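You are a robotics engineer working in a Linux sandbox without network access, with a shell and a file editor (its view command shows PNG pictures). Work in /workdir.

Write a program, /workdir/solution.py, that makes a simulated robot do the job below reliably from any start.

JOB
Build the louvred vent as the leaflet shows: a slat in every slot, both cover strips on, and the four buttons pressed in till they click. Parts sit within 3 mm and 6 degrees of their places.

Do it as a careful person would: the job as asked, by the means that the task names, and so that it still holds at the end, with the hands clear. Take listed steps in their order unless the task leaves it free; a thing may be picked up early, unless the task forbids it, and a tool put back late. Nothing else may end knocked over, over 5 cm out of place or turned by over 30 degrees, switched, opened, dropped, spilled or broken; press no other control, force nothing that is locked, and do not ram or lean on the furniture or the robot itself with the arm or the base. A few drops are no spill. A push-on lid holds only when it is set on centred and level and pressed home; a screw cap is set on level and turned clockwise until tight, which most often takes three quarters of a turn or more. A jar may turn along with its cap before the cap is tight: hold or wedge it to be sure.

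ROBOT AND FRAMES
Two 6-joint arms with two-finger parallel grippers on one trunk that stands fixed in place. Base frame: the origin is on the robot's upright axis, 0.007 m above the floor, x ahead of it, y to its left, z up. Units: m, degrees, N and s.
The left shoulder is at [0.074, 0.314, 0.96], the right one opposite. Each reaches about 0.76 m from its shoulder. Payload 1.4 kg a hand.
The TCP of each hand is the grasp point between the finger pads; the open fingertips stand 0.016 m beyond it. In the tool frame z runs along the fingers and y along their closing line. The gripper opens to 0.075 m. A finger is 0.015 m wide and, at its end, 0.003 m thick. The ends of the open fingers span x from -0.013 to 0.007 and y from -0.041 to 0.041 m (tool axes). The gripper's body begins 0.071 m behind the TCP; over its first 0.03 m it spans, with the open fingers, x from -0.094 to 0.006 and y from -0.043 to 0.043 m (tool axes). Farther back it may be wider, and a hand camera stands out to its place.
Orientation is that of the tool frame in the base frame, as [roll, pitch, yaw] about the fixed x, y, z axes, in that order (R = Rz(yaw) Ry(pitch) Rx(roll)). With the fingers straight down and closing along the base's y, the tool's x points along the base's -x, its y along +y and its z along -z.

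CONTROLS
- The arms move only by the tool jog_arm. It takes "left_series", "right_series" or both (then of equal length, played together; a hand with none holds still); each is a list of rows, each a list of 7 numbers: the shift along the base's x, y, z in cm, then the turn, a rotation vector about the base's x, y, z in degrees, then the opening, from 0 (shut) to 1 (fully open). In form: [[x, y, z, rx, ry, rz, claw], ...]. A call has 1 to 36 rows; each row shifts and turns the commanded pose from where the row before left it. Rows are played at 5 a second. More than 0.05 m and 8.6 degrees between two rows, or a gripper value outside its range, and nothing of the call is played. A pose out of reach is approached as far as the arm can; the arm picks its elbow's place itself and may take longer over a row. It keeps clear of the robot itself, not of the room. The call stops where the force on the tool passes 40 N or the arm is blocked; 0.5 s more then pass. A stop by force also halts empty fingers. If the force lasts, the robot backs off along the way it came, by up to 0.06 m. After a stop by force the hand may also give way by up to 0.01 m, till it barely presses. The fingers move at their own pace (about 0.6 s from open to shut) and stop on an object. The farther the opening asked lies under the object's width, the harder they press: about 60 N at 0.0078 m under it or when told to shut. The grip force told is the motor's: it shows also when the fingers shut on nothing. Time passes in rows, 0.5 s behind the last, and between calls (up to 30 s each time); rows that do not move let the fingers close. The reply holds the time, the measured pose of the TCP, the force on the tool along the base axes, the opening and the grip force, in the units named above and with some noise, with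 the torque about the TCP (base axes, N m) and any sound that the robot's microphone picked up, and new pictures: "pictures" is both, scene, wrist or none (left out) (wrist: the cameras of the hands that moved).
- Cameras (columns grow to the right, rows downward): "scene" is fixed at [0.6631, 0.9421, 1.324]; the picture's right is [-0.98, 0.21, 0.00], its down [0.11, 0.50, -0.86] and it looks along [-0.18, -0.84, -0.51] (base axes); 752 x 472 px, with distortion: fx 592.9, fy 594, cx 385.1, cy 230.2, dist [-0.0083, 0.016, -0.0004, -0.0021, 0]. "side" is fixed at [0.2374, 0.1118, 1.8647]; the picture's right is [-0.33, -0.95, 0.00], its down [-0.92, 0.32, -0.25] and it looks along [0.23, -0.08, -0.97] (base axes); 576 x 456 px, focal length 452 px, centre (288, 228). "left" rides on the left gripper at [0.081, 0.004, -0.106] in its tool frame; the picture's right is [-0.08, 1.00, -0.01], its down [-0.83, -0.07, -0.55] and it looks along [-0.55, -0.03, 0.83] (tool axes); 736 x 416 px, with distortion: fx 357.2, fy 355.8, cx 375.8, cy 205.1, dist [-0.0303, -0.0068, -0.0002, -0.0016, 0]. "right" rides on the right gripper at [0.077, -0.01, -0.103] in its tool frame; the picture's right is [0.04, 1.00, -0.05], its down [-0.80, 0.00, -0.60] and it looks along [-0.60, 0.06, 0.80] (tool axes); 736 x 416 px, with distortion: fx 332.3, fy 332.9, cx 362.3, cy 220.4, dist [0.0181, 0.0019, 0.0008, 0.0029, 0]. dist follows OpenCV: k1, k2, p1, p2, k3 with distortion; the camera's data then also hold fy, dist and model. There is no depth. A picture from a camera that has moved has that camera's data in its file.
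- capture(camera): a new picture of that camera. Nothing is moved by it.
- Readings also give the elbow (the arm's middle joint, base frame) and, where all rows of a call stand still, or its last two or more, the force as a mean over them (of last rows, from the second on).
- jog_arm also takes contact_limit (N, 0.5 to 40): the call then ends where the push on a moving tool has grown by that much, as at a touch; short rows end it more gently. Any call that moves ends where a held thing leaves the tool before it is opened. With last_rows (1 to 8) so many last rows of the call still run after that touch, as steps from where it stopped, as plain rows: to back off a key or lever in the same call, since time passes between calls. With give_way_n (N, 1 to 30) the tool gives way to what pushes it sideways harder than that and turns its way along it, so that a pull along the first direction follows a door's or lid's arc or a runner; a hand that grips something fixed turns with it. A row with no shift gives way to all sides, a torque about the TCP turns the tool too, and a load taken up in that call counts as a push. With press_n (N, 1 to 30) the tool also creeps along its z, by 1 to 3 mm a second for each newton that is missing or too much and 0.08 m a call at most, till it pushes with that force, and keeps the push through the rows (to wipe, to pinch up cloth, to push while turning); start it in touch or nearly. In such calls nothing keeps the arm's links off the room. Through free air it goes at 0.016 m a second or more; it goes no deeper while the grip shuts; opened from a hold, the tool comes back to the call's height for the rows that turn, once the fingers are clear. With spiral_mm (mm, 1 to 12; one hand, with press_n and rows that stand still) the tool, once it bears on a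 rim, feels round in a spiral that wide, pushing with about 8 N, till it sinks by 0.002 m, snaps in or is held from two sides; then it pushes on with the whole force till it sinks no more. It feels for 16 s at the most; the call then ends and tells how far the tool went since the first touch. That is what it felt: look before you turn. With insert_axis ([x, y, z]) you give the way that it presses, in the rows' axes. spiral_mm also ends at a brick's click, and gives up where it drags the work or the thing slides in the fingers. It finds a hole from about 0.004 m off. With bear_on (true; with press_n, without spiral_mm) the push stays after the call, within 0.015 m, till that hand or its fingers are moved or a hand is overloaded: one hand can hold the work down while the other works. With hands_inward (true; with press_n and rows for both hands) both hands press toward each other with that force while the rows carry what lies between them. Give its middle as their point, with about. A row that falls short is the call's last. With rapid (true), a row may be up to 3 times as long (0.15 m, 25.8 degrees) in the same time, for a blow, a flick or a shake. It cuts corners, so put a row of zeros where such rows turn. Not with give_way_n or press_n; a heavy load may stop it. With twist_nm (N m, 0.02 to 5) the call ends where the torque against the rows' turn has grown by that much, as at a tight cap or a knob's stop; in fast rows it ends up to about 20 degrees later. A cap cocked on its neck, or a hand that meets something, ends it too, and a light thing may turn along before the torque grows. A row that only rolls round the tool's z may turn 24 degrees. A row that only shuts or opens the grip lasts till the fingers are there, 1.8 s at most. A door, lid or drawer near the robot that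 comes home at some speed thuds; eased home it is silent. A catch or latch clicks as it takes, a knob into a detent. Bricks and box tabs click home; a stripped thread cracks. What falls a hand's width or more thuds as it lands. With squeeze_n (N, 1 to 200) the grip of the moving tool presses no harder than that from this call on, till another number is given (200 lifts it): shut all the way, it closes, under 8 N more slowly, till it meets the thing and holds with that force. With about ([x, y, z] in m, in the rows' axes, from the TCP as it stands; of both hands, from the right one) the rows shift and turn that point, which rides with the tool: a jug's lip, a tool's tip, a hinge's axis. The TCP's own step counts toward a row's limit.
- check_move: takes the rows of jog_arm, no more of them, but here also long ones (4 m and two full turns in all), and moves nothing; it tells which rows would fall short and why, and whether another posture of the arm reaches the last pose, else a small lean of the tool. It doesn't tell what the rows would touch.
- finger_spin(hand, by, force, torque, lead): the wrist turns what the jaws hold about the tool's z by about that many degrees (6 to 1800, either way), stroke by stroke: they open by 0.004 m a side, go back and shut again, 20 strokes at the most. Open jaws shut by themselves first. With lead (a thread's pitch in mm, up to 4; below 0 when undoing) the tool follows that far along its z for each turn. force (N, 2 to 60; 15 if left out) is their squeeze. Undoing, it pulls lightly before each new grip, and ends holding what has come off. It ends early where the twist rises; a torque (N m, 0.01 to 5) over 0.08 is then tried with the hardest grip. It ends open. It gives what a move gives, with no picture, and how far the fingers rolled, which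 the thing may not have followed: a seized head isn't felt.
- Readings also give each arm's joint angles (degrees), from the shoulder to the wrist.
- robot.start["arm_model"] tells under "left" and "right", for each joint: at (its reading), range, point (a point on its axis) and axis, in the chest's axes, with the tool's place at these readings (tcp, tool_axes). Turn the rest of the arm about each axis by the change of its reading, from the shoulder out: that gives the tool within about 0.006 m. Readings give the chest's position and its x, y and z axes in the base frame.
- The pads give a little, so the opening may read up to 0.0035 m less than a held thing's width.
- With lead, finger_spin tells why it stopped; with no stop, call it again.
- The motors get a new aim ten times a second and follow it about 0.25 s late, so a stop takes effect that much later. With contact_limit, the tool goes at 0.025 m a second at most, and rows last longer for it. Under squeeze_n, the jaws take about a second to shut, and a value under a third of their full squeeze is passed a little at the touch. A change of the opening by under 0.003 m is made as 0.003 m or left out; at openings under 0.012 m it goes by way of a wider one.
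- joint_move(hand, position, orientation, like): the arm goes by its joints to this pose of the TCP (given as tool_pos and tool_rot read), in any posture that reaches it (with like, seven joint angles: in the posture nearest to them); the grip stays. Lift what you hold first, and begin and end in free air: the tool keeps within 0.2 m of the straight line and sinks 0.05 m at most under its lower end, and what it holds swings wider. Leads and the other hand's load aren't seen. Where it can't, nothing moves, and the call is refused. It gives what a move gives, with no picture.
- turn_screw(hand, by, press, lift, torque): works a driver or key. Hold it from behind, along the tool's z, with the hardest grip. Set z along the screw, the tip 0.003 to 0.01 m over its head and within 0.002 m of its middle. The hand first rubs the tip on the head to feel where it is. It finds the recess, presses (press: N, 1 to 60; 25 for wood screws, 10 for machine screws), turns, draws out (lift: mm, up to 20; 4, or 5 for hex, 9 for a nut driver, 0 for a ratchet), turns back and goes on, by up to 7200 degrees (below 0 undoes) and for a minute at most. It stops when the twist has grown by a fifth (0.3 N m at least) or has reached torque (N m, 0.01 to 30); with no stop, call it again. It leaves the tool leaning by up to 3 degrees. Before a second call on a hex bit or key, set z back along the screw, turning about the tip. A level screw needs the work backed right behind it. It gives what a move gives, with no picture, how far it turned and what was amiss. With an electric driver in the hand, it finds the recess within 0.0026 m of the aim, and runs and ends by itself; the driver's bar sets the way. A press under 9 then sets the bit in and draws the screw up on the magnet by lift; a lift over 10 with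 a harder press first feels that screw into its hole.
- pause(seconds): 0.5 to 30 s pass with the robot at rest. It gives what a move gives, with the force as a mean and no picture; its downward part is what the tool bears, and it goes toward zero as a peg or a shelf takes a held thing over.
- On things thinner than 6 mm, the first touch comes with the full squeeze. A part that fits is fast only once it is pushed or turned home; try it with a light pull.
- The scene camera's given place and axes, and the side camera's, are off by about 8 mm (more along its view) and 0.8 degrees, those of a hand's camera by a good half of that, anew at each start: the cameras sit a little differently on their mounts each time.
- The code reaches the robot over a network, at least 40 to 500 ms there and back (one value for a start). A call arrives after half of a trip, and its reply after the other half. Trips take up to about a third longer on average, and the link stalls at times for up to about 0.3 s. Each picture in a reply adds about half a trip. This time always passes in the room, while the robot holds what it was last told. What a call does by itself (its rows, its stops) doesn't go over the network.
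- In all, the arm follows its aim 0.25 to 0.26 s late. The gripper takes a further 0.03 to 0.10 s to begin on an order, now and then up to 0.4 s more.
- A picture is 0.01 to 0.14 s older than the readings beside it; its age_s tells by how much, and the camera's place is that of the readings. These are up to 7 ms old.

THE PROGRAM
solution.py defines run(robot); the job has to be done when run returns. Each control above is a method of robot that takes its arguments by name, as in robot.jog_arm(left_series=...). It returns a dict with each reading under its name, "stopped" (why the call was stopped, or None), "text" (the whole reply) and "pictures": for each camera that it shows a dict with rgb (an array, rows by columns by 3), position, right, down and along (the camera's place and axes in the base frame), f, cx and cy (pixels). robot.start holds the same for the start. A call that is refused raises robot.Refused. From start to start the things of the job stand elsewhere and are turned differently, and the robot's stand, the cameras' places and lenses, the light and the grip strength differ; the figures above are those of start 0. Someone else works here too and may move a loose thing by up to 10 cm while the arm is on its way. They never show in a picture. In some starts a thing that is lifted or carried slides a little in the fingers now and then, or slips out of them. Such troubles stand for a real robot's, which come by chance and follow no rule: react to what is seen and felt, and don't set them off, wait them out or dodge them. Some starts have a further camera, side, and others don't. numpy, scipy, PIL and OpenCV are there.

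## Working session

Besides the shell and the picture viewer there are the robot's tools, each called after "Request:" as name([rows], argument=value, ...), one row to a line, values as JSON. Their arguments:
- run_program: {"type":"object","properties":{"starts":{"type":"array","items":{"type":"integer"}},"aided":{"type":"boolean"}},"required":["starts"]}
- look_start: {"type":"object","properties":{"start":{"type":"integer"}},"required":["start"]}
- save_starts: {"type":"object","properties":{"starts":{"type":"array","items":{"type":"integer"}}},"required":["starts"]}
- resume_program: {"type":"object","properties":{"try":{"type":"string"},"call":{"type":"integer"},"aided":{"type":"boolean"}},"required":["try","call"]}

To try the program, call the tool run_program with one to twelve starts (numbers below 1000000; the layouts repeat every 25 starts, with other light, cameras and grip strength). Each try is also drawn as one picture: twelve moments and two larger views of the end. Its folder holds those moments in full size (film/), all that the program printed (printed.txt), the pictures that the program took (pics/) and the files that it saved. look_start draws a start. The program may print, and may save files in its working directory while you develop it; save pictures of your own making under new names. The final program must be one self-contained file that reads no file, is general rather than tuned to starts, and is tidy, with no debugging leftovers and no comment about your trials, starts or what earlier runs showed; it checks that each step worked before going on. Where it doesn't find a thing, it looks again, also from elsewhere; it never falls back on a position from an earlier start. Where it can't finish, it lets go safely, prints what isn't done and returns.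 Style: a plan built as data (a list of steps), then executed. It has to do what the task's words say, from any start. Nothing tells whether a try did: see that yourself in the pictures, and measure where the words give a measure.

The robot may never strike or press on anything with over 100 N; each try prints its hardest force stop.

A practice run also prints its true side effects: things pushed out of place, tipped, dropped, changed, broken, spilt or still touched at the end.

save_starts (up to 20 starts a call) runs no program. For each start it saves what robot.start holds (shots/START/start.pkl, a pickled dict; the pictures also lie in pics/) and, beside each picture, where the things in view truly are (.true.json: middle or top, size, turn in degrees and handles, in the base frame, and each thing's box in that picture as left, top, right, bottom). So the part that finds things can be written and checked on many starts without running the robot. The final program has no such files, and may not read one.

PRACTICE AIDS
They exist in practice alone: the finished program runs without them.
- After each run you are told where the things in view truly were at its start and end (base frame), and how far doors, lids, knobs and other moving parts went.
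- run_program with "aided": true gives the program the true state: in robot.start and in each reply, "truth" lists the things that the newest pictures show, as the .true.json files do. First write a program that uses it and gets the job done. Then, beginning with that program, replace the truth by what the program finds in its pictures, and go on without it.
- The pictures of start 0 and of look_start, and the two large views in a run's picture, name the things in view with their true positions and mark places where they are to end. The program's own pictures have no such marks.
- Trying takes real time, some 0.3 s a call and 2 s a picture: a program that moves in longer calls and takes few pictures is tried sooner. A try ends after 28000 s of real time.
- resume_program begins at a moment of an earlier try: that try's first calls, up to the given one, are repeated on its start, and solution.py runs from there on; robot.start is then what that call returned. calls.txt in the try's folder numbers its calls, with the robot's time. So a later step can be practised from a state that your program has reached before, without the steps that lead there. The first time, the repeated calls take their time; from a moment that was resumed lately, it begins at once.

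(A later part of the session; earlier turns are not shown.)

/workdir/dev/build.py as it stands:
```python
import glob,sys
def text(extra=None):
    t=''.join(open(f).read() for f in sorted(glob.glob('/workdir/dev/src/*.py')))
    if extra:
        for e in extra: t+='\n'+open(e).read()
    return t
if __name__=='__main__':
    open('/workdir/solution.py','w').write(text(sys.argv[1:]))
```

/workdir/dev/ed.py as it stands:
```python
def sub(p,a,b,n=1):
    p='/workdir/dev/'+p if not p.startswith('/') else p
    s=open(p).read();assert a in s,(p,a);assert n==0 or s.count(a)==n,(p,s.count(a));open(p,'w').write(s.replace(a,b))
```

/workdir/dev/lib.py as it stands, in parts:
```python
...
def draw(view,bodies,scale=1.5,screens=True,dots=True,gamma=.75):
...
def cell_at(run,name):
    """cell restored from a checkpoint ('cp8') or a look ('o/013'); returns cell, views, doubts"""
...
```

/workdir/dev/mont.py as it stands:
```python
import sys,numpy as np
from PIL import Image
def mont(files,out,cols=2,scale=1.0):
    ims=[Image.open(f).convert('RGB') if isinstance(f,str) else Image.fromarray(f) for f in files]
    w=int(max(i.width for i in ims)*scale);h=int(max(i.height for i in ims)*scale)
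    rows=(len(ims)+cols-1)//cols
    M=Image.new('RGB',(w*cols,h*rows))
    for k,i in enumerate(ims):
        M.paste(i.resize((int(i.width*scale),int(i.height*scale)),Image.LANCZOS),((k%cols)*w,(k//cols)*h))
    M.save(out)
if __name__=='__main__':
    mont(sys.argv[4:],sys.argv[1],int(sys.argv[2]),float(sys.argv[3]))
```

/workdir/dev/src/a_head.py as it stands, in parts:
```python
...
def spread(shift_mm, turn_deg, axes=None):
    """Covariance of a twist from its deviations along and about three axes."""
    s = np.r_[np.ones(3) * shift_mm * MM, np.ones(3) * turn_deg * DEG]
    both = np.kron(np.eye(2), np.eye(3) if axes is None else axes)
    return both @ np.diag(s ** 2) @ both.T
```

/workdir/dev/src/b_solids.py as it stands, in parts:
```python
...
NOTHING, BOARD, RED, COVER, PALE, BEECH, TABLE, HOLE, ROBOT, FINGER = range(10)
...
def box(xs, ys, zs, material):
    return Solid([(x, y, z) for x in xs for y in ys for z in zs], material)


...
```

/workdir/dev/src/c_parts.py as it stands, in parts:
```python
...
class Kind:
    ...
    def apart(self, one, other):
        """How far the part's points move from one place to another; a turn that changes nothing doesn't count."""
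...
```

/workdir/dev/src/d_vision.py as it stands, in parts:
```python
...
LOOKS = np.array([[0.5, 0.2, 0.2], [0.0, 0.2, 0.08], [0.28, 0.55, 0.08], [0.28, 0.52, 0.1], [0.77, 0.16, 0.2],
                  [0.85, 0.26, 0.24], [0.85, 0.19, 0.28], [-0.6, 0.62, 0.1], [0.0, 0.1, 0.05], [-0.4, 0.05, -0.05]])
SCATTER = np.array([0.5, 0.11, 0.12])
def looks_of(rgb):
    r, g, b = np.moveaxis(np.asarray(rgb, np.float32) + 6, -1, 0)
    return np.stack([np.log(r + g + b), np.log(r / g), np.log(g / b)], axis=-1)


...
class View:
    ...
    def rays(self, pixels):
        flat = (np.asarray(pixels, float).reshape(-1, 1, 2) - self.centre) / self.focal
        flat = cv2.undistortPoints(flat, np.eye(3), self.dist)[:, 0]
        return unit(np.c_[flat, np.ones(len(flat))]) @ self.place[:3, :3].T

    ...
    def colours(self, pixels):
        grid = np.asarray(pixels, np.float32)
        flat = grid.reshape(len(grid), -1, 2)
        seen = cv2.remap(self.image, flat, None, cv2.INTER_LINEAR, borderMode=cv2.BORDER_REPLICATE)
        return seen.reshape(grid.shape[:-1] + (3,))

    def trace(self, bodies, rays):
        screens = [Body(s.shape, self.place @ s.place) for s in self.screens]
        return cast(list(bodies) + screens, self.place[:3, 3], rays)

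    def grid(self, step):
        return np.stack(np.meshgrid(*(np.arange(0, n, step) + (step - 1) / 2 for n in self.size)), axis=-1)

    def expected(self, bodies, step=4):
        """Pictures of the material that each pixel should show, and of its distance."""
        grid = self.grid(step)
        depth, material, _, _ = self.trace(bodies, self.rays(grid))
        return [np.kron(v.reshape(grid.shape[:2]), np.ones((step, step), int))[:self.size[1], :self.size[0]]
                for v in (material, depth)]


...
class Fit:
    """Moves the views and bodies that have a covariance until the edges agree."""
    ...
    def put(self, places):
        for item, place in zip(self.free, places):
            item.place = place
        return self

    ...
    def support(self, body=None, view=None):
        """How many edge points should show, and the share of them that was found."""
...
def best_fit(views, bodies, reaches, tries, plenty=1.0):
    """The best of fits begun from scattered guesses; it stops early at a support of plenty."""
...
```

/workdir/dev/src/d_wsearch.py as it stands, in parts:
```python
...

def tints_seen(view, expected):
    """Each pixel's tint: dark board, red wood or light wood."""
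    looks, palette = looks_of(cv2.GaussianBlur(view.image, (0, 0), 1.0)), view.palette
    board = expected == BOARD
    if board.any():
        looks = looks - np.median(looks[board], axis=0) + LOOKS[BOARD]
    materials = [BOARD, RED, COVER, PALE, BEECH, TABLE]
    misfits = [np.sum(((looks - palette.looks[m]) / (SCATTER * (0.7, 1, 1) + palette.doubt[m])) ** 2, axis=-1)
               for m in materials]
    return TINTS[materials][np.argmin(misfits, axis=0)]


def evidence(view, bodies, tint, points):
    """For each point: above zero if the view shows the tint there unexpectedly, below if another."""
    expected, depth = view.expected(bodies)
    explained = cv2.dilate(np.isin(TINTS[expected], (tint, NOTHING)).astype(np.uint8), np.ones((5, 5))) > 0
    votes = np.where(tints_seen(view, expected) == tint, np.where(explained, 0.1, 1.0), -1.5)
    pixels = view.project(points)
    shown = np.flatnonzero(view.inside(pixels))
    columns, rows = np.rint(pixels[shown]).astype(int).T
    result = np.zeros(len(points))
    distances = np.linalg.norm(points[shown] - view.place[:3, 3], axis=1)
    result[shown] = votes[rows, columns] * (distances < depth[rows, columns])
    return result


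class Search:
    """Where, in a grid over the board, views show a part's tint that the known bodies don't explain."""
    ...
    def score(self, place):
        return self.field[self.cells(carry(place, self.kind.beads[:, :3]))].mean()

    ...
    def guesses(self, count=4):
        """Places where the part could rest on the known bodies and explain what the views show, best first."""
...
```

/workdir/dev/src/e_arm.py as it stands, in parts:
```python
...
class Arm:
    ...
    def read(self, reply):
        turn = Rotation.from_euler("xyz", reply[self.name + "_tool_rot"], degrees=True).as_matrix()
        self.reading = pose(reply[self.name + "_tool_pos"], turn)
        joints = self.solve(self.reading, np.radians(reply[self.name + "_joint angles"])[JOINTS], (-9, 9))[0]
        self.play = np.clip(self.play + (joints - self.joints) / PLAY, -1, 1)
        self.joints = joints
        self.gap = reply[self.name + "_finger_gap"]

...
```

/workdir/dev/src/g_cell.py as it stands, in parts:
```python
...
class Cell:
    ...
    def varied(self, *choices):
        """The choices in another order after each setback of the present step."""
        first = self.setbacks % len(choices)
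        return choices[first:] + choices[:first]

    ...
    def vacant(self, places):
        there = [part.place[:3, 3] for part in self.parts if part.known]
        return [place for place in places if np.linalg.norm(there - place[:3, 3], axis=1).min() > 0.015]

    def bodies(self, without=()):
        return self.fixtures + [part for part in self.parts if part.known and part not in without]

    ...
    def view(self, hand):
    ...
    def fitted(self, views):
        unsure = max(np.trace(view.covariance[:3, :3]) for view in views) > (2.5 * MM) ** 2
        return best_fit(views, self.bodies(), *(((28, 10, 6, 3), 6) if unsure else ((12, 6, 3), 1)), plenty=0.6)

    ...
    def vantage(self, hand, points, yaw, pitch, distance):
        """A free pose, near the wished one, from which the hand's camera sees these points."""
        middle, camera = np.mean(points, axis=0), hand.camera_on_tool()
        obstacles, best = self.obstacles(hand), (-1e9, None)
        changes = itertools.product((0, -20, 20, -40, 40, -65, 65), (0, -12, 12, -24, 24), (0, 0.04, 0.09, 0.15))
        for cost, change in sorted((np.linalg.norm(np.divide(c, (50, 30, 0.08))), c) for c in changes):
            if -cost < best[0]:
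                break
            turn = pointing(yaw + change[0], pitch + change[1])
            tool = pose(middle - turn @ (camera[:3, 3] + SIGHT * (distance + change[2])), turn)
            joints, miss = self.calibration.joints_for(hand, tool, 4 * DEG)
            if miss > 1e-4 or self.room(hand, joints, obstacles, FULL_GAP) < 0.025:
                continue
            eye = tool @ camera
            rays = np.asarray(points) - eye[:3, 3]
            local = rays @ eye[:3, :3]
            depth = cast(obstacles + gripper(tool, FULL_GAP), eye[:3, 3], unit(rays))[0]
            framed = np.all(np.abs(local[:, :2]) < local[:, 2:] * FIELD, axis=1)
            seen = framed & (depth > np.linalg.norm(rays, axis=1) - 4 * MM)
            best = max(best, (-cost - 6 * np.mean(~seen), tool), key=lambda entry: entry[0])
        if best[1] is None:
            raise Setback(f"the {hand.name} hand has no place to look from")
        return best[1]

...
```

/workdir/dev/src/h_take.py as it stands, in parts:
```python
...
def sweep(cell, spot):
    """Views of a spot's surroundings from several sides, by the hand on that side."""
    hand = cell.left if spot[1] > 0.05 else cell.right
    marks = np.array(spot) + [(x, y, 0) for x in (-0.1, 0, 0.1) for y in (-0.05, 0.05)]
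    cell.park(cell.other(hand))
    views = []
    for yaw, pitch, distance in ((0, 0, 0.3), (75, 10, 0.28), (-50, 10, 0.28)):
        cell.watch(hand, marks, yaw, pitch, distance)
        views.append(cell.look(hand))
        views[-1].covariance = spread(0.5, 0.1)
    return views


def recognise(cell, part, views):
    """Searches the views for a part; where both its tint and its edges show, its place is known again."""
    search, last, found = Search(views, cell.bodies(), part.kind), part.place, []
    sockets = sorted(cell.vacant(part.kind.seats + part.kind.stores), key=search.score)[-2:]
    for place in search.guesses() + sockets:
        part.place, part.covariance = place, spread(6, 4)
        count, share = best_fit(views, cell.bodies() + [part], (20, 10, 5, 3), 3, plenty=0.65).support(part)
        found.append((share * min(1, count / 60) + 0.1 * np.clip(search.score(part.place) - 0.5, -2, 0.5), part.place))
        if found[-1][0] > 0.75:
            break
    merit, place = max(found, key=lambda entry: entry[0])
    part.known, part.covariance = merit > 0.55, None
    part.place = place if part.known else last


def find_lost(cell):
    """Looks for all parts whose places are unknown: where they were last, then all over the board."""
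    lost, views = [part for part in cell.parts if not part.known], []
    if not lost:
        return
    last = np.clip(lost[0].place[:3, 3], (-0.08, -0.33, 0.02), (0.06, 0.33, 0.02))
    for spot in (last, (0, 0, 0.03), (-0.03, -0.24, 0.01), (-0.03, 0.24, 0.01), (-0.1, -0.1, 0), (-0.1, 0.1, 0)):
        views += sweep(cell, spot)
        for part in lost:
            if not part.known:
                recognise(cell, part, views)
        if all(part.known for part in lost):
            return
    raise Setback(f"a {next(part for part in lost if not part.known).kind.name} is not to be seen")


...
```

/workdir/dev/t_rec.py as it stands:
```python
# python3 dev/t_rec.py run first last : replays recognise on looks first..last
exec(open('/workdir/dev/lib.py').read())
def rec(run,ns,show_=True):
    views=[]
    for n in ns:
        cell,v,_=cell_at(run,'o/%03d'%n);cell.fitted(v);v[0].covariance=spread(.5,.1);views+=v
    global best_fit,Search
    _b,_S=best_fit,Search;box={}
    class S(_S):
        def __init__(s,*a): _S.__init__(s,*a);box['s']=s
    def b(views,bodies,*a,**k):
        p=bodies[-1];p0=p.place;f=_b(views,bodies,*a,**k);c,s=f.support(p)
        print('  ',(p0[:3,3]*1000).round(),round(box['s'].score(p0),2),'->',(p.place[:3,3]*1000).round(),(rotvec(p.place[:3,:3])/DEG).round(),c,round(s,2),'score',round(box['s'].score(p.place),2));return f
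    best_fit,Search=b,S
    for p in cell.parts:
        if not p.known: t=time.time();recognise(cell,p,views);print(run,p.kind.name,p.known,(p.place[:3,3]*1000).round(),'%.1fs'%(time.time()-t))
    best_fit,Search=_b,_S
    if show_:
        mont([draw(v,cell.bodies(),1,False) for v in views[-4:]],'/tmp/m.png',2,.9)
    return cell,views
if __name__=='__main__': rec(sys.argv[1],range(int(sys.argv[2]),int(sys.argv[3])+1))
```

```bash
cd /workdir && cat > /tmp/a4.py <<'E'
exec(open('/workdir/dev/lib.py').read())
ims=[]
for run,n in (('021_start3',32),('021_start3',33),('021_start3',36)):
    cell,v,_=cell_at(run,'o/%03d'%n);cell.fitted(v);v=v[0]
    ex,_=v.expected(cell.bodies());t=tints_seen(v,ex)
    col=np.zeros((10,3),'u1');col[RED]=(200,0,0);col[PALE]=(255,255,100);col[BOARD]=(40,40,40)
    ims+=[draw(v,cell.bodies(),1,False,False),col[t]]
    print(v.palette.looks[1:7],cell.parts[3].place[:3,3])
mont(ims,'/tmp/m.png',2,.8)
E
python3 /tmp/a4.py
```

```text
[[ 0.    0.2   0.08]
 [ 0.15  0.42  0.05]
 [-0.07  0.45  0.1 ]
 [ 0.68  0.16  0.15]
 [ 0.85  0.26  0.24]
 [ 0.76  0.13  0.35]] [-0.    0.28  0.07]
[[ 0.    0.2   0.08]
 [ 0.15  0.42  0.05]
 [-0.07  0.45  0.1 ]
 [ 0.72  0.16  0.14]
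 [ 0.85  0.26  0.24]
 [ 0.78  0.12  0.35]] [-0.    0.28  0.07]
[[0.   0.2  0.08]
 [0.28 0.38 0.06]
 [0.38 0.46 0.12]
 [0.66 0.11 0.15]
 [0.61 0.22 0.21]
 [0.8  0.12 0.38]] [-0.01 -0.01  0.04]
```

View /tmp/m.png

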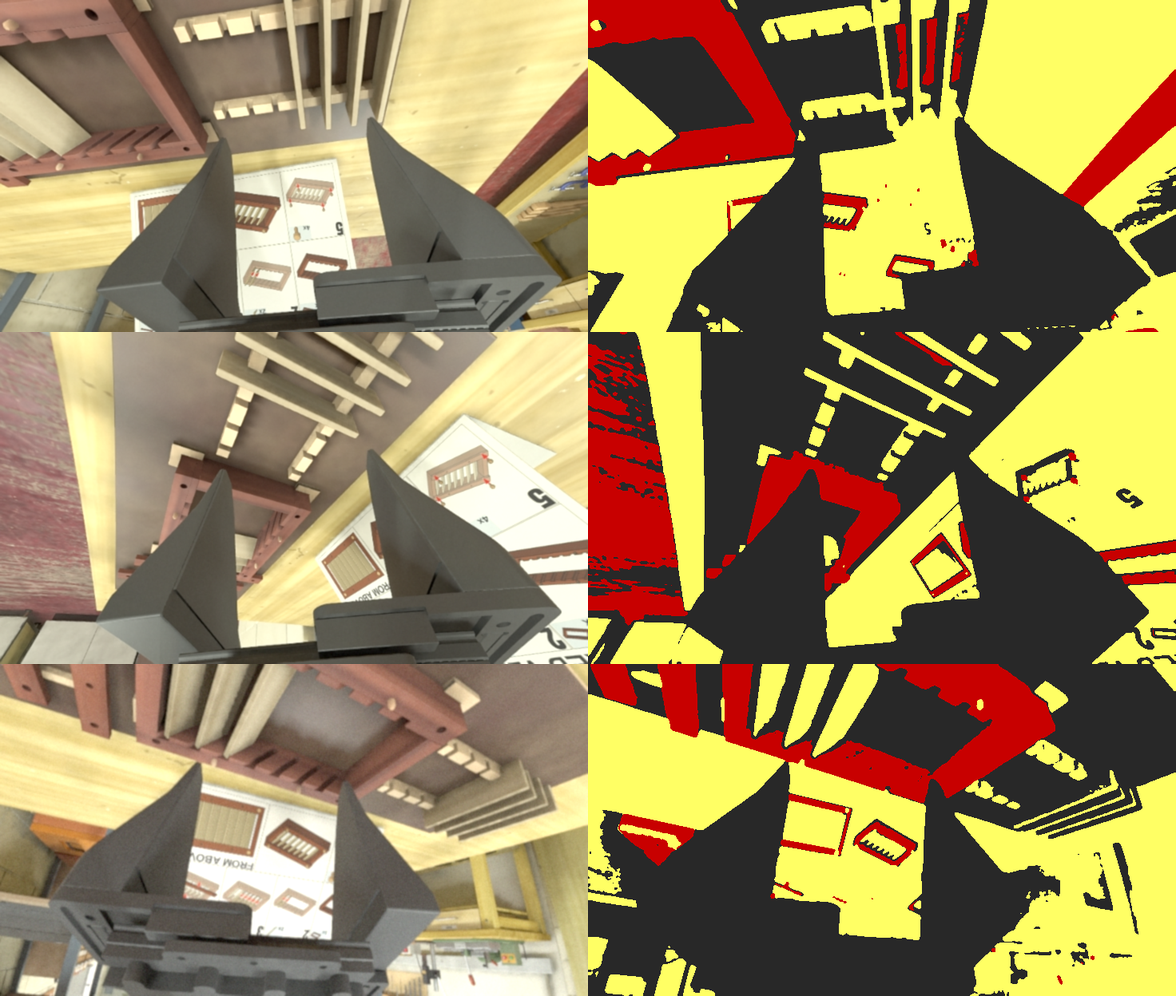

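```bash
cd /workdir && cat > /tmp/a5.py <<'E'
exec(open('/workdir/dev/lib.py').read())
for st in (0,2,3,4,5,6,7,8):
  for n in (4,10):
    cell,v,_=cell_at('021_start%d'%st,'o/%03d'%n);cell.fitted(v);v=v[0]
    g=v.grid(2);px=g.reshape(-1,2);d,m,nn,o=v.trace(cell.bodies(),v.rays(px));L=looks_of(v.colours(px))
    er=lambda k:cv2.erode(k.reshape(g.shape[:2]).astype('u1'),np.ones((3,3))).ravel()>0
    b=er(m==BOARD);b0=np.median(L[b],0)-LOOKS[BOARD];L=L-b0
    s=er((m==PALE)&(o>1)&(abs(nn[:,2])<.3));t=er((m==PALE)&(nn[:,2]>.8));r=er((m==RED)&(abs(nn[:,2])<.3))
    f=lambda k:' '.join('%.2f/%.2f/%.2f'%tuple(np.percentile(L[k,i],(10,50,90))) for i in range(3)) if k.sum()>10 else '-'
    print(st,v.hand.name[0],'B',f(b),'| S',f(s),'| T',v.palette.looks[PALE],'| R',np.median(L[r],0))
E
python3 /tmp/a5.py
```

```text
Traceback (most recent call last):
  File "/tmp/a5.py", line 5, in <module>
    g=v.grid(2);px=g.reshape(-1,2);d,m,nn,o=v.trace(cell.bodies(),v.rays(px));L=looks_of(v.colours(px))
                                                                                         ~~~~~~~~~^^^^
  File "/tmp/sol_4271.py", line 445, in colours
    seen = cv2.remap(self.image, flat, None, cv2.INTER_LINEAR, borderMode=cv2.BORDER_REPLICATE)
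cv2.error: OpenCV(4.12.0) /io/opencv/modules/imgproc/src/imgwarp.cpp:1713: error: (-215:Assertion failed) dst.cols < SHRT_MAX && dst.rows < SHRT_MAX && src.cols < SHRT_MAX && src.rows < SHRT_MAX in function 'remap'
```

```bash
cd /workdir && sed -i 's/L=looks_of(v.colours(px))/L=looks_of(v.colours(g)).reshape(-1,3)/' /tmp/a5.py && python3 /tmp/a5.py; python3 - <<'E'
import pickle,collections
print(collections.Counter(pickle.load(open(f'/workdir/shots/{s}/start.pkl','rb'))['pictures'][c]['rgb'].shape for s in range(25) for c in ('left','right')))
E
```

```text
0 l B -0.88/0.00/0.42 0.12/0.20/0.28 -0.02/0.08/0.30 | S -0.35/-0.15/0.09 0.18/0.20/0.23 0.25/0.30/0.37 | T [0.79 0.16 0.15] | R [-0.24  0.56  0.09]
0 r B -0.41/0.00/0.20 0.15/0.20/0.55 0.02/0.08/0.14 | S - | T [0.61 0.15 0.17] | R [-0.37  0.64  0.16]
2 l B -0.66/0.00/0.21 0.11/0.20/0.25 -0.01/0.08/0.21 | S -0.00/0.15/0.38 0.20/0.23/0.26 0.16/0.19/0.23 | T [0.76 0.15 0.11] | R [-0.09  0.59  0.26]
2 r B -0.25/0.00/0.22 0.16/0.20/0.50 0.02/0.08/0.18 | S - | T [0.71 0.18 0.12] | R [-0.22  0.61  0.2 ]
3 l B -0.82/0.00/0.32 0.10/0.20/0.28 0.02/0.08/0.25 | S -0.43/-0.23/-0.00 0.14/0.16/0.18 0.22/0.25/0.29 | T [0.72 0.15 0.14] | R [-0.23  0.43  0.07]
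3 r B -0.29/0.00/0.20 0.12/0.20/0.43 -0.00/0.08/0.12 | S - | T [0.51 0.11 0.15] | R [-0.26  0.44  0.08]
4 l B -0.78/0.00/0.66 0.07/0.20/0.35 -0.04/0.08/0.29 | S -0.12/0.07/0.33 0.18/0.21/0.24 0.16/0.19/0.23 | T [0.93 0.13 0.13] | R [-0.15  0.55  0.25]
4 r B -0.27/0.00/0.32 0.15/0.20/0.48 0.00/0.08/0.13 | S - | T [0.71 0.14 0.13] | R [-0.31  0.57  0.26]
5 l B -0.77/0.00/0.36 0.08/0.20/0.27 -0.03/0.08/0.32 | S -0.26/-0.06/0.19 0.15/0.19/0.23 0.29/0.37/0.45 | T [0.79 0.12 0.14] | R [-0.24  0.58  0.05]
5 r B -0.27/0.00/0.17 0.14/0.20/0.51 0.01/0.08/0.13 | S - | T [0.68 0.12 0.17] | R [-0.3   0.6   0.02]
6 l B -0.77/0.00/0.26 0.11/0.20/0.27 0.04/0.08/0.19 | S -0.32/-0.13/0.11 0.18/0.20/0.22 0.25/0.28/0.31 | T [0.66 0.15 0.15] | R [-0.3   0.52  0.15]
6 r B -0.29/0.00/0.22 0.15/0.20/0.44 0.03/0.08/0.11 | S - | T [0.59 0.15 0.17] | R [-0.25  0.51  0.21]
7 l B -0.47/0.00/0.22 0.14/0.20/0.25 0.03/0.08/0.15 | S -0.07/0.19/0.46 0.13/0.15/0.18 0.26/0.31/0.36 | T [0.72 0.14 0.15] | R [-0.29  0.46  0.19]
7 r B -0.35/0.00/0.30 0.16/0.20/0.42 0.03/0.08/0.25 | S - | T [0.8  0.14 0.17] | R [-0.23  0.55  0.16]
8 l B -0.79/-0.00/0.58 0.08/0.20/0.31 -0.01/0.08/0.31 | S -0.16/-0.01/0.23 0.17/0.20/0.24 0.15/0.17/0.20 | T [0.79 0.13 0.15] | R [-0.16  0.57  0.14]
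8 r B -0.31/0.00/0.15 0.15/0.20/0.44 0.04/0.08/0.14 | S - | T [0.69 0.13 0.14] | R [-0.3   0.55  0.24]
Counter({(416, 736, 3): 50})
```

```bash
cd /workdir && cat > /tmp/e2.py <<'E'
exec(open('/workdir/dev/ed.py').read())
s=open('/workdir/dev/src/d_wsearch.py').read()
a,b=s.index('def tints_seen'),s.index('def evidence')
s=s[:a]+'''def tints_seen(view, expected):
    """Each pixel's tint: dark board, red wood, light wood, or none where it may be light wood in the shade."""
    looks, palette = looks_of(cv2.GaussianBlur(view.image, (0, 0), 1.0)), view.palette
    board = expected == BOARD
    if board.any():
        looks = looks - np.median(looks[board], axis=0) + LOOKS[BOARD]
    materials = [BOARD, RED, COVER, PALE, BEECH, TABLE]
    misfits = [np.sum(((looks - look) / (SCATTER * (0.7, 1, 1) + doubt)) ** 2, axis=-1)
               for look, doubt in [*zip(palette.looks[materials], palette.doubt[materials]), (SHADED_WOOD, 0)]]
    return TINTS[materials + [NOTHING]][np.argmin(misfits, axis=0)]


'''+s[b:]
s=s.replace('''    votes = np.where(tints_seen(view, expected) == tint, np.where(explained, 0.1, 1.0), -1.5)
''','''    seen = tints_seen(view, expected)
    votes = np.select([seen == tint, seen == NOTHING], [np.where(explained, 0.1, 1.0), 0.0], -1.5)
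''').replace('''TINTS = ''','''SHADED_WOOD = np.array([0.0, 0.2, 0.25])
TINTS = ''')
open('/workdir/dev/src/d_wsearch.py','w').write(s)
s=open('/workdir/dev/src/h_take.py').read()
a,b=s.index('def recognise'),s.index('def find_lost')
s=s[:a]+'''def recognise(cell, part, views):
    """Searches the views for a part. Its place is known again if it explains edges that nothing else does."""
    search, last, found = Search(views, cell.bodies(), part.kind), part.place, []
    sockets = sorted(cell.vacant(part.kind.seats + part.kind.stores), key=lambda place: part.kind.apart(place, last))
    without = Fit(views, cell.bodies(), (3,))
    plain = without.evidence()
    for place in search.guesses() + sockets[:3]:
        without.put(without.places)
        part.place, part.covariance = place, spread(6, 4)
        fit = best_fit(views, cell.bodies() + [part], (20, 10, 5, 3), 3, plenty=0.65)
        gain = (fit.evidence() - plain) / (fit.support(part)[0] + 30)
        found.append((gain + 0.05 * np.clip(search.score(part.place), -2, 1), part.place))
        if found[-1][0] > 0.38:
            break
    merit, place = max(found, key=lambda entry: entry[0])
    part.known, part.covariance = merit > 0.2, None
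    part.place = place if part.known else last


'''+s[b:]
s=s.replace('''[(x, y, 0) for x in (-0.1, 0, 0.1) for y in (-0.05, 0.05)]''','''[(x, y, 0) for x in (-0.11, -0.03, 0.05) for y in (-0.05, 0.05)]''')
open('/workdir/dev/src/h_take.py','w').write(s)
sub('t_rec.py',"'score',round","'ev',round(f.evidence()-box['e'],1),round((f.evidence()-box['e'])/(c+30),2),'score',round")
sub('t_rec.py',"box['s']=s","box['s']=s;box['e']=Fit(a[0],a[1],(3,)).evidence()")
E
python3 /tmp/e2.py; python3 dev/t_rec.py 021_start3 32 34; python3 dev/t_rec.py 021_start3 36 38; for s in 0 2 4 5 6 7 8; do python3 dev/t_rec.py 021_start$s 13 15 | grep -v "^021"; done
```

```text
   [ 254. -134.   -4.] 0.3 -> [ 262. -121.  -13.] [ 20. 118. 110.] 83 0.39 ev 6.4 0.06 score 0.25
   [240. -57.  -4.] 0.3 -> [237. -54. -13.] [ 87. -16. -29.] 128 0.38 ev 5.8 0.04 score 0.25
   [254. -98.  -4.] 0.3 -> [ 241. -108.   -9.] [ 71. -60. -68.] 135 0.52 ev 23.9 0.14 score 0.29
   [235. -76.  -4.] 0.3 -> [233. -74.  -5.] [ 90. -27. -39.] 133 0.38 ev 7.9 0.05 score 0.3
   [  0. 278.  27.] 1.13 -> [ -7. 278.  27.] [-0. -0. -0.] 341 0.8 ev 112.9 0.3 score 1.21
   [  0. 246.  27.] -3.2 -> [ 16. 254.  14.] [-1.  0. -0.] 272 0.28 ev -24.0 -0.08 score -2.39
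   [  0. 214.  27.] -3.05 -> [ 15. 213.  33.] [-9. -2.  0.] 355 0.24 ev -41.7 -0.11 score -3.27
021_start3 slat True [ -7. 278.  27.] 12.6s
   [234. 422.  -4.] 0.3 -> [236. 432.  18.] [87. 29. 30.] 109 0.33 ev 1.5 0.01 score 0.3
   [216. 423.  -4.] 0.3 -> [209. 431.   4.] [84. 41. 52.] 84 0.3 ev 0.5 0.0 score 0.28
   [272.  15.  -4.] 0.3 -> [267.  14.  -8.] [ 85. -12. -26.] 240 0.31 ev 1.1 0.0 score 0.3
   [205. 386.  -4.] 0.3 -> [199. 391.  -6.] [79. 51. 53.] 67 0.33 ev -3.6 -0.04 score 0.19
   [ 0. -0. 23.] -3.67 -> [ 5. -0. 21.] [34.  3.  2.] 279 0.3 ev -36.1 -0.12 score -3.61
   [ 0. 32. 23.] -3.78 -> [-8. 45. 37.] [51.  5. -2.] 363 0.28 ev -39.4 -0.1 score -4.18
   [ 0. 64. 23.] -3.82 -> [-6. 76. 32.] [46.  0.  0.] 303 0.33 ev -20.8 -0.06 score -3.78
021_start3 slat False [ -7. -13.  36.] 14.2s
   [  12. -210.   13.] 2.89 -> [   3. -208.   13.] [ -0.  -0. -86.] 720 0.84 ev 246.7 0.33 score 2.82
   [  -7. -287.   13.] 2.55 -> [ -15. -291.   13.] [-0.  0. 94.] 626 0.8 ev 192.0 0.29 score 2.42
   [ -19. -214.   13.] 2.51 -> [ -13. -209.   13.] [-0.  0. 94.] 716 0.67 ev 191.6 0.26 score 2.55
   [ -37. -290.   13.] 2.18 -> [ -15. -291.   13.] [-0.  0. 94.] 624 0.8 ev 190.5 0.29 score 2.42
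   [82.  0. 47.] -0.95 -> [76. -3. 43.] [ 1. 12.  1.] 301 0.59 ev -22.3 -0.07 score 0.08
   [-82.   0.  47.] 0.05 -> [-82.   1.  37.] [1. 4. 1.] 173 0.62 ev -22.1 -0.11 score 0.02
   [  -7. -287.   13.] 2.55 -> [ -15. -291.   13.] [ -0.  -0. -86.] 628 0.79 ev 195.9 0.3 score 2.42
   [ -38. -288.   13.] 2.2 -> [ -15. -291.   13.] [-0. -0. 94.] 623 0.8 ev 193.5 0.3 score 2.42
   [  24. -286.   15.] 2.07 -> [  28. -288.   13.] [-0.  0. 94.] 623 0.6 ev 115.9 0.18 score 1.68
   [ -69. -291.   12.] 1.84 -> [ -77. -295.   13.] [-0.  0. 94.] 542 0.69 ev 135.5 0.24 score 1.64
   [82.  0. 47.] -0.95 -> [80.  1. 37.] [0. 3. 1.] 223 0.64 ev -18.7 -0.07 score 0.02
   [-82.   0.  47.] 0.11 -> [-81.   1.  37.] [2. 4. 1.] 165 0.62 ev -18.4 -0.09 score 0.02
   [ -18. -200.   13.] 2.25 -> [ -27. -200.   13.] [  1.   1. -99.] 487 0.83 ev 164.0 0.32 score 2.15
   [ -46. -197.   13.] 1.9 -> [ -27. -200.   13.] [  1.   0. -99.] 487 0.83 ev 164.6 0.32 score 2.15
   [ -29. -270.   13.] 1.85 -> [ -35. -274.   13.] [-1.  1. 91.] 424 0.82 ev 124.0 0.27 score 1.75
   [  12. -204.   13.] 1.68 -> [  -3. -204.   13.] [ 1. -1. 81.] 534 0.66 ev 109.0 0.19 score 1.8
   [82.  0. 47.] -1.02 -> [76.  0. 42.] [2. 4. 2.] 381 0.58 ev -23.0 -0.06 score -0.07
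   [-82.   0.  47.] -0.11 -> [-89.   3.  46.] [12. 23.  8.] 173 0.58 ev -24.0 -0.12 score -0.29
   [ -23. -272.   13.] 1.88 -> [ -35. -274.   13.] [ -1.  -1. -89.] 430 0.81 ev 118.1 0.26 score 1.76
   [ -51. -272.   13.] 1.6 -> [ -35. -274.   13.] [ -1.  -1. -89.] 431 0.81 ev 119.0 0.26 score 1.74
   [   6. -276.   13.] 1.37 -> [ -35. -274.   13.] [ -1.  -1. -89.] 432 0.81 ev 117.5 0.25 score 1.76
   [ -84. -274.   13.] 1.24 -> [ -96. -275.   13.] [-1.  1. 91.] 336 0.67 ev 66.5 0.18 score 1.07
   [82.  0. 47.] -1.02 -> [76.  0. 42.] [2. 4. 3.] 362 0.56 ev -28.5 -0.07 score -0.07
   [-82.   0.  47.] -0.12 -> [-80.  -1.  35.] [1. 3. 0.] 210 0.69 ev -1.5 -0.01 score -0.03
   [ -27. -193.   13.] 1.94 -> [ -34. -198.   13.] [ -0.   0. 103.] 417 0.83 ev 143.1 0.32 score 1.82
   [   8. -272.   14.] 1.89 -> [   1. -276.   13.] [ -0.  -0. -86.] 372 0.8 ev 109.4 0.27 score 1.73
   [ -54. -201.   13.] 1.64 -> [ -34. -198.   13.] [ -1.   0. 103.] 416 0.83 ev 140.3 0.31 score 1.82
   [   2. -187.   14.] 1.64 -> [ -33. -198.   13.] [ -1.   1. 103.] 414 0.82 ev 142.5 0.32 score 1.82
   [82.  0. 47.] -1.19 -> [84.  2. 37.] [ 1. 15.  1.] 234 0.68 ev -12.3 -0.05 score 0.01
   [-82.   0.  47.] 0.05 -> [-80.   0.  45.] [ 1. -0. -0.] 41 0.72 ev -11.5 -0.16 score 0.03
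   [   8. -272.   13.] 1.86 -> [   1. -276.   13.] [-0.  0. 94.] 362 0.8 ev 111.7 0.28 score 1.74
   [ -19. -274.   13.] 1.57 -> [   0. -276.   13.] [-0.  0. 94.] 362 0.8 ev 110.6 0.28 score 1.74
   [  44. -275.   16.] 1.58 -> [   1. -276.   13.] [ -0.   0. -86.] 365 0.79 ev 106.4 0.27 score 1.74
   [ -49. -286.   12.] 1.2 -> [ -61. -281.   13.] [ 1. -1. 94.] 268 0.65 ev 65.4 0.22 score 1.1
   [82.  0. 47.] -1.15 -> [84.  0. 36.] [ 0. 15.  0.] 249 0.69 ev -8.7 -0.03 score 0.01
   [-82.   0.  47.] 0.05 -> [-80.  -1.  41.] [ 2. -0. -0.] 49 0.7 ev -14.6 -0.18 score 0.02
   [ -17. -204.   13.] 2.33 -> [ -23. -208.   13.] [ -0.  -0. -77.] 456 0.82 ev 156.1 0.32 score 2.25
   [   8. -274.   13.] 2.33 -> [   0. -277.   13.] [ -1.  -1. -83.] 453 0.77 ev 133.5 0.28 score 2.2
   [ -44. -212.   13.] 2.04 -> [ -24. -208.   13.] [ -0.   0. 103.] 456 0.82 ev 158.9 0.33 score 2.25
   [ -20. -277.   13.] 2.0 -> [   0. -277.   13.] [ -1.  -1. -83.] 453 0.77 ev 129.7 0.27 score 2.2
   [82.  0. 47.] -1.22 -> [81. -0. 37.] [-0.  4.  0.] 468 0.67 ev -6.3 -0.01 score 0.03
   [-82.   0.  47.] -0.0 -> [-81.   1.  34.] [-1.  0. -0.] 94 0.72 ev -11.3 -0.09 score -0.01
   [   8. -275.   13.] 2.32 -> [   0. -277.   13.] [ -1.  -1. -83.] 453 0.77 ev 130.4 0.27 score 2.2
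   [ -21. -277.   13.] 2.0 -> [   0. -277.   13.] [-1.  1. 97.] 451 0.78 ev 127.7 0.27 score 2.2
   [  37. -273.   15.] 1.93 -> [   1. -277.   13.] [-1.  1. 97.] 449 0.78 ev 131.8 0.28 score 2.2
   [ -48. -288.   12.] 1.64 -> [ -61. -284.   13.] [  1.   0. -83.] 359 0.64 ev 85.7 0.22 score 1.52
   [82.  0. 47.] -1.25 -> [81. -0. 37.] [-0.  4.  0.] 477 0.67 ev -7.0 -0.01 score 0.03
   [-82.   0.  47.] -0.0 -> [-80.  -0.  33.] [-0. -1. -0.] 101 0.73 ev -12.0 -0.09 score 0.0
   [  -4. -193.   13.] 2.2 -> [  -9. -195.   13.] [ 0. -0. 97.] 543 0.81 ev 165.8 0.29 score 2.13
   [  -0. -284.   14.] 2.17 -> [  -7. -283.   13.] [-1.  1. 88.] 515 0.8 ev 155.9 0.29 score 2.08
   [ -31. -196.   13.] 1.99 -> [  -8. -195.   13.] [  0.   0. -83.] 554 0.81 ev 172.2 0.29 score 2.13
   [ -30. -280.   14.] 1.89 -> [ -24. -283.   13.] [-1.  0. 88.] 478 0.65 ev 120.9 0.24 score 1.91
   [82.  0. 47.] -1.06 -> [85. -0. 36.] [ 1. 14.  1.] 179 0.65 ev -30.1 -0.14 score 0.01
   [-82.   0.  47.] 0.07 -> [-79.   0.  47.] [ 1.  0. -0.] 57 0.66 ev -19.4 -0.22 score 0.06
   [   0. -283.   14.] 2.21 -> [  -7. -283.   13.] [-1.  1. 88.] 513 0.8 ev 152.3 0.28 score 2.12
   [ -32. -281.   13.] 1.85 -> [ -31. -283.   13.] [ -1.  -1. -92.] 481 0.65 ev 112.0 0.22 score 1.82
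   [  29. -286.   16.] 1.72 -> [  20. -284.   13.] [  0.   0. -92.] 522 0.57 ev 97.3 0.18 score 1.7
   [ -61. -280.   11.] 1.51 -> [ -70. -282.   13.] [ -1.  -1. -92.] 408 0.71 ev 104.0 0.24 score 1.4
   [82.  0. 47.] -1.02 -> [80.  0. 38.] [0. 3. 0.] 427 0.66 ev -33.3 -0.07 score 0.02
   [-82.   0.  47.] 0.07 -> [-80.   2.  39.] [ 5. -1. -0.] 69 0.69 ev -12.0 -0.12 score 0.02
   [  11. -202.   13.] 2.99 -> [   4. -202.   13.] [  0.   0. -81.] 783 0.79 ev 253.1 0.31 score 2.98
   [   1. -284.   13.] 2.93 -> [  -6. -287.   13.] [  0.   0. -85.] 764 0.79 ev 240.8 0.3 score 2.88
   [ -22. -203.   14.] 2.57 -> [   4. -202.   13.] [  0.   0. -81.] 783 0.79 ev 252.5 0.31 score 2.98
   [ -27. -285.   13.] 2.45 -> [ -22. -288.   13.] [  0.   0. -85.] 797 0.63 ev 184.8 0.22 score 2.5
   [82.  0. 47.] -0.66 -> [80.  0. 38.] [0. 2. 0.] 461 0.69 ev 2.4 0.0 score 0.03
   [-82.   0.  47.] 0.03 -> [-81.   2.  40.] [ 4. -1.  0.] 56 0.82 ev -5.3 -0.06 score -0.01
   [   1. -284.   13.] 2.93 -> [  -6. -287.   13.] [ 0. -0. 95.] 757 0.79 ev 240.8 0.31 score 2.87
   [ -26. -290.   13.] 2.44 -> [ -22. -288.   13.] [ 0. -0. 95.] 787 0.62 ev 180.5 0.22 score 2.5
   [  29. -284.   13.] 2.18 -> [  11. -285.   13.] [  0.   0. -85.] 762 0.64 ev 179.2 0.23 score 2.66
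   [ -57. -289.   13.] 1.88 -> [ -67. -293.   13.] [ 0. -0. 95.] 828 0.56 ev 137.8 0.16 score 1.62
   [82.  0. 47.] -0.62 -> [83.  0. 38.] [-0. 15.  0.] 192 0.71 ev -8.3 -0.04 score 0.02
   [-82.   0.  47.] 0.05 -> [-81.  -0.  42.] [ 1. -1.  0.] 45 0.79 ev -6.9 -0.09 score 0.04
   [ -15. -211.   14.] 2.58 -> [ -20. -209.   13.] [ -0.   0. 103.] 681 0.78 ev 213.0 0.3 score 2.51
   [  -4. -284.   13.] 2.26 -> [  -5. -285.   13.] [  0.  -0. 101.] 627 0.8 ev 196.1 0.3 score 2.08
   [ -40. -217.   13.] 2.25 -> [ -20. -209.   13.] [ -0.   0. 103.] 682 0.78 ev 214.1 0.3 score 2.51
   [  15. -202.   13.] 2.05 -> [   3. -204.   13.] [ -0.  -0. -77.] 717 0.62 ev 154.9 0.21 score 2.15
   [82.  0. 47.] -0.87 -> [80.  0. 38.] [0. 3. 0.] 322 0.69 ev -11.7 -0.03 score 0.02
   [-82.   0.  47.] 0.04 -> [-81.   3.  39.] [-2. -5. -1.] 277 0.57 ev -30.0 -0.1 score 0.04
   [  -2. -284.   13.] 2.33 -> [  -5. -285.   13.] [  0.  -0. 101.] 626 0.8 ev 199.3 0.3 score 2.29
   [ -31. -286.   12.] 2.04 -> [  -5. -285.   13.] [  0.  -0. 101.] 626 0.8 ev 198.3 0.3 score 2.29
   [  33. -276.   13.] 1.97 -> [  13. -282.   13.] [  0.   0. -79.] 626 0.65 ev 145.8 0.22 score 2.14
   [ -63. -290.   10.] 1.7 -> [ -65. -296.   13.] [  1.  -1. 101.] 527 0.68 ev 131.1 0.24 score 1.56
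   [82.  0. 47.] -0.85 -> [80.  0. 38.] [0. 3. 0.] 322 0.69 ev -14.0 -0.04 score 0.02
   [-82.   0.  47.] 0.06 -> [-81.   5.  38.] [-1. -2. -1.] 287 0.57 ev -30.8 -0.1 score -0.01
```

```bash
cd /workdir && cat > /tmp/e3.py <<'E'
exec(open('/workdir/dev/ed.py').read())
sub('src/h_take.py','''        gain = (fit.evidence() - plain) / (fit.support(part)[0] + 30)
        found.append((gain + 0.05 * np.clip(search.score(part.place), -2, 1), part.place))
        if found[-1][0] > 0.38:
            break
    merit, place = max(found, key=lambda entry: entry[0])
    part.known, part.covariance = merit > 0.2, None
    part.place = place if part.known else last
''','''        gain, (count, share) = fit.evidence() - plain, fit.support(part)
        if gain / (count + 30) + 0.05 * np.clip(search.score(part.place), -2, 1) > 0.2:
            found.append((gain, part.place))
            if share > 0.76:
                break
    part.known, part.covariance = bool(found), None
    part.place = max(found, key=lambda entry: entry[0], default=(0, last))[1]
''')
E
python3 /tmp/e3.py; python3 dev/t_rec.py 021_start3 32 34 | tail -1; (python3 dev/dry.py 8 10 & python3 dev/dry.py 11 13; wait)
```

```text
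021_start3 slat True [ -7. 278.  27.] 8.8s
11 ok [] sim 680 cpu 33 worst 3 button 1 set_button ('r', 28, -35, 21) []
8 ok [] sim 689 cpu 38 worst 3 button 1 set_button ('r', 16, -41, 39) []
12 ok [] sim 685 cpu 39 worst 2 button 1 set_button ('r', 28, -40, 40) []
9 ok [] sim 691 cpu 36 worst 3 button 1 set_button ('r', 20, -39, 33) []
button 2: the left hand has no place to look from
10 ok [] sim 678 cpu 31 worst 2 button 1 set_button ('r', 8, -39, 38) []
13 ok [] sim 690 cpu 35 worst 3 button 3 set_button ('r', 16, -40, 38) []
```

```bash
cd /workdir && python3 - <<'E'
exec(open('/workdir/dev/ed.py').read())
sub('src/g_cell.py','''        changes = itertools.product((0, -20, 20, -40, 40, -65, 65), (0, -12, 12, -24, 24), (0, 0.04, 0.09, 0.15))
''','''        changes = itertools.product((0, -20, 20, -40, 40, -65, 65), (0, -12, 12, -24, 24), (0, 0.04, 0.09, 0.15, 0.24))
''')
E
python3 dev/dry.py 10 10; python3 dev/build.py dev/hook.py; cat dev/cfg.txt; df -h /workdir | tail -1; du -sh runs
```

```text
10 ok [] sim 675 cpu 29 worst 2 button 1 set_button ('r', 8, -39, 38) []
dict()
/dev/vda        252G  4.2G   77G   6% /
2.5G	runs
```

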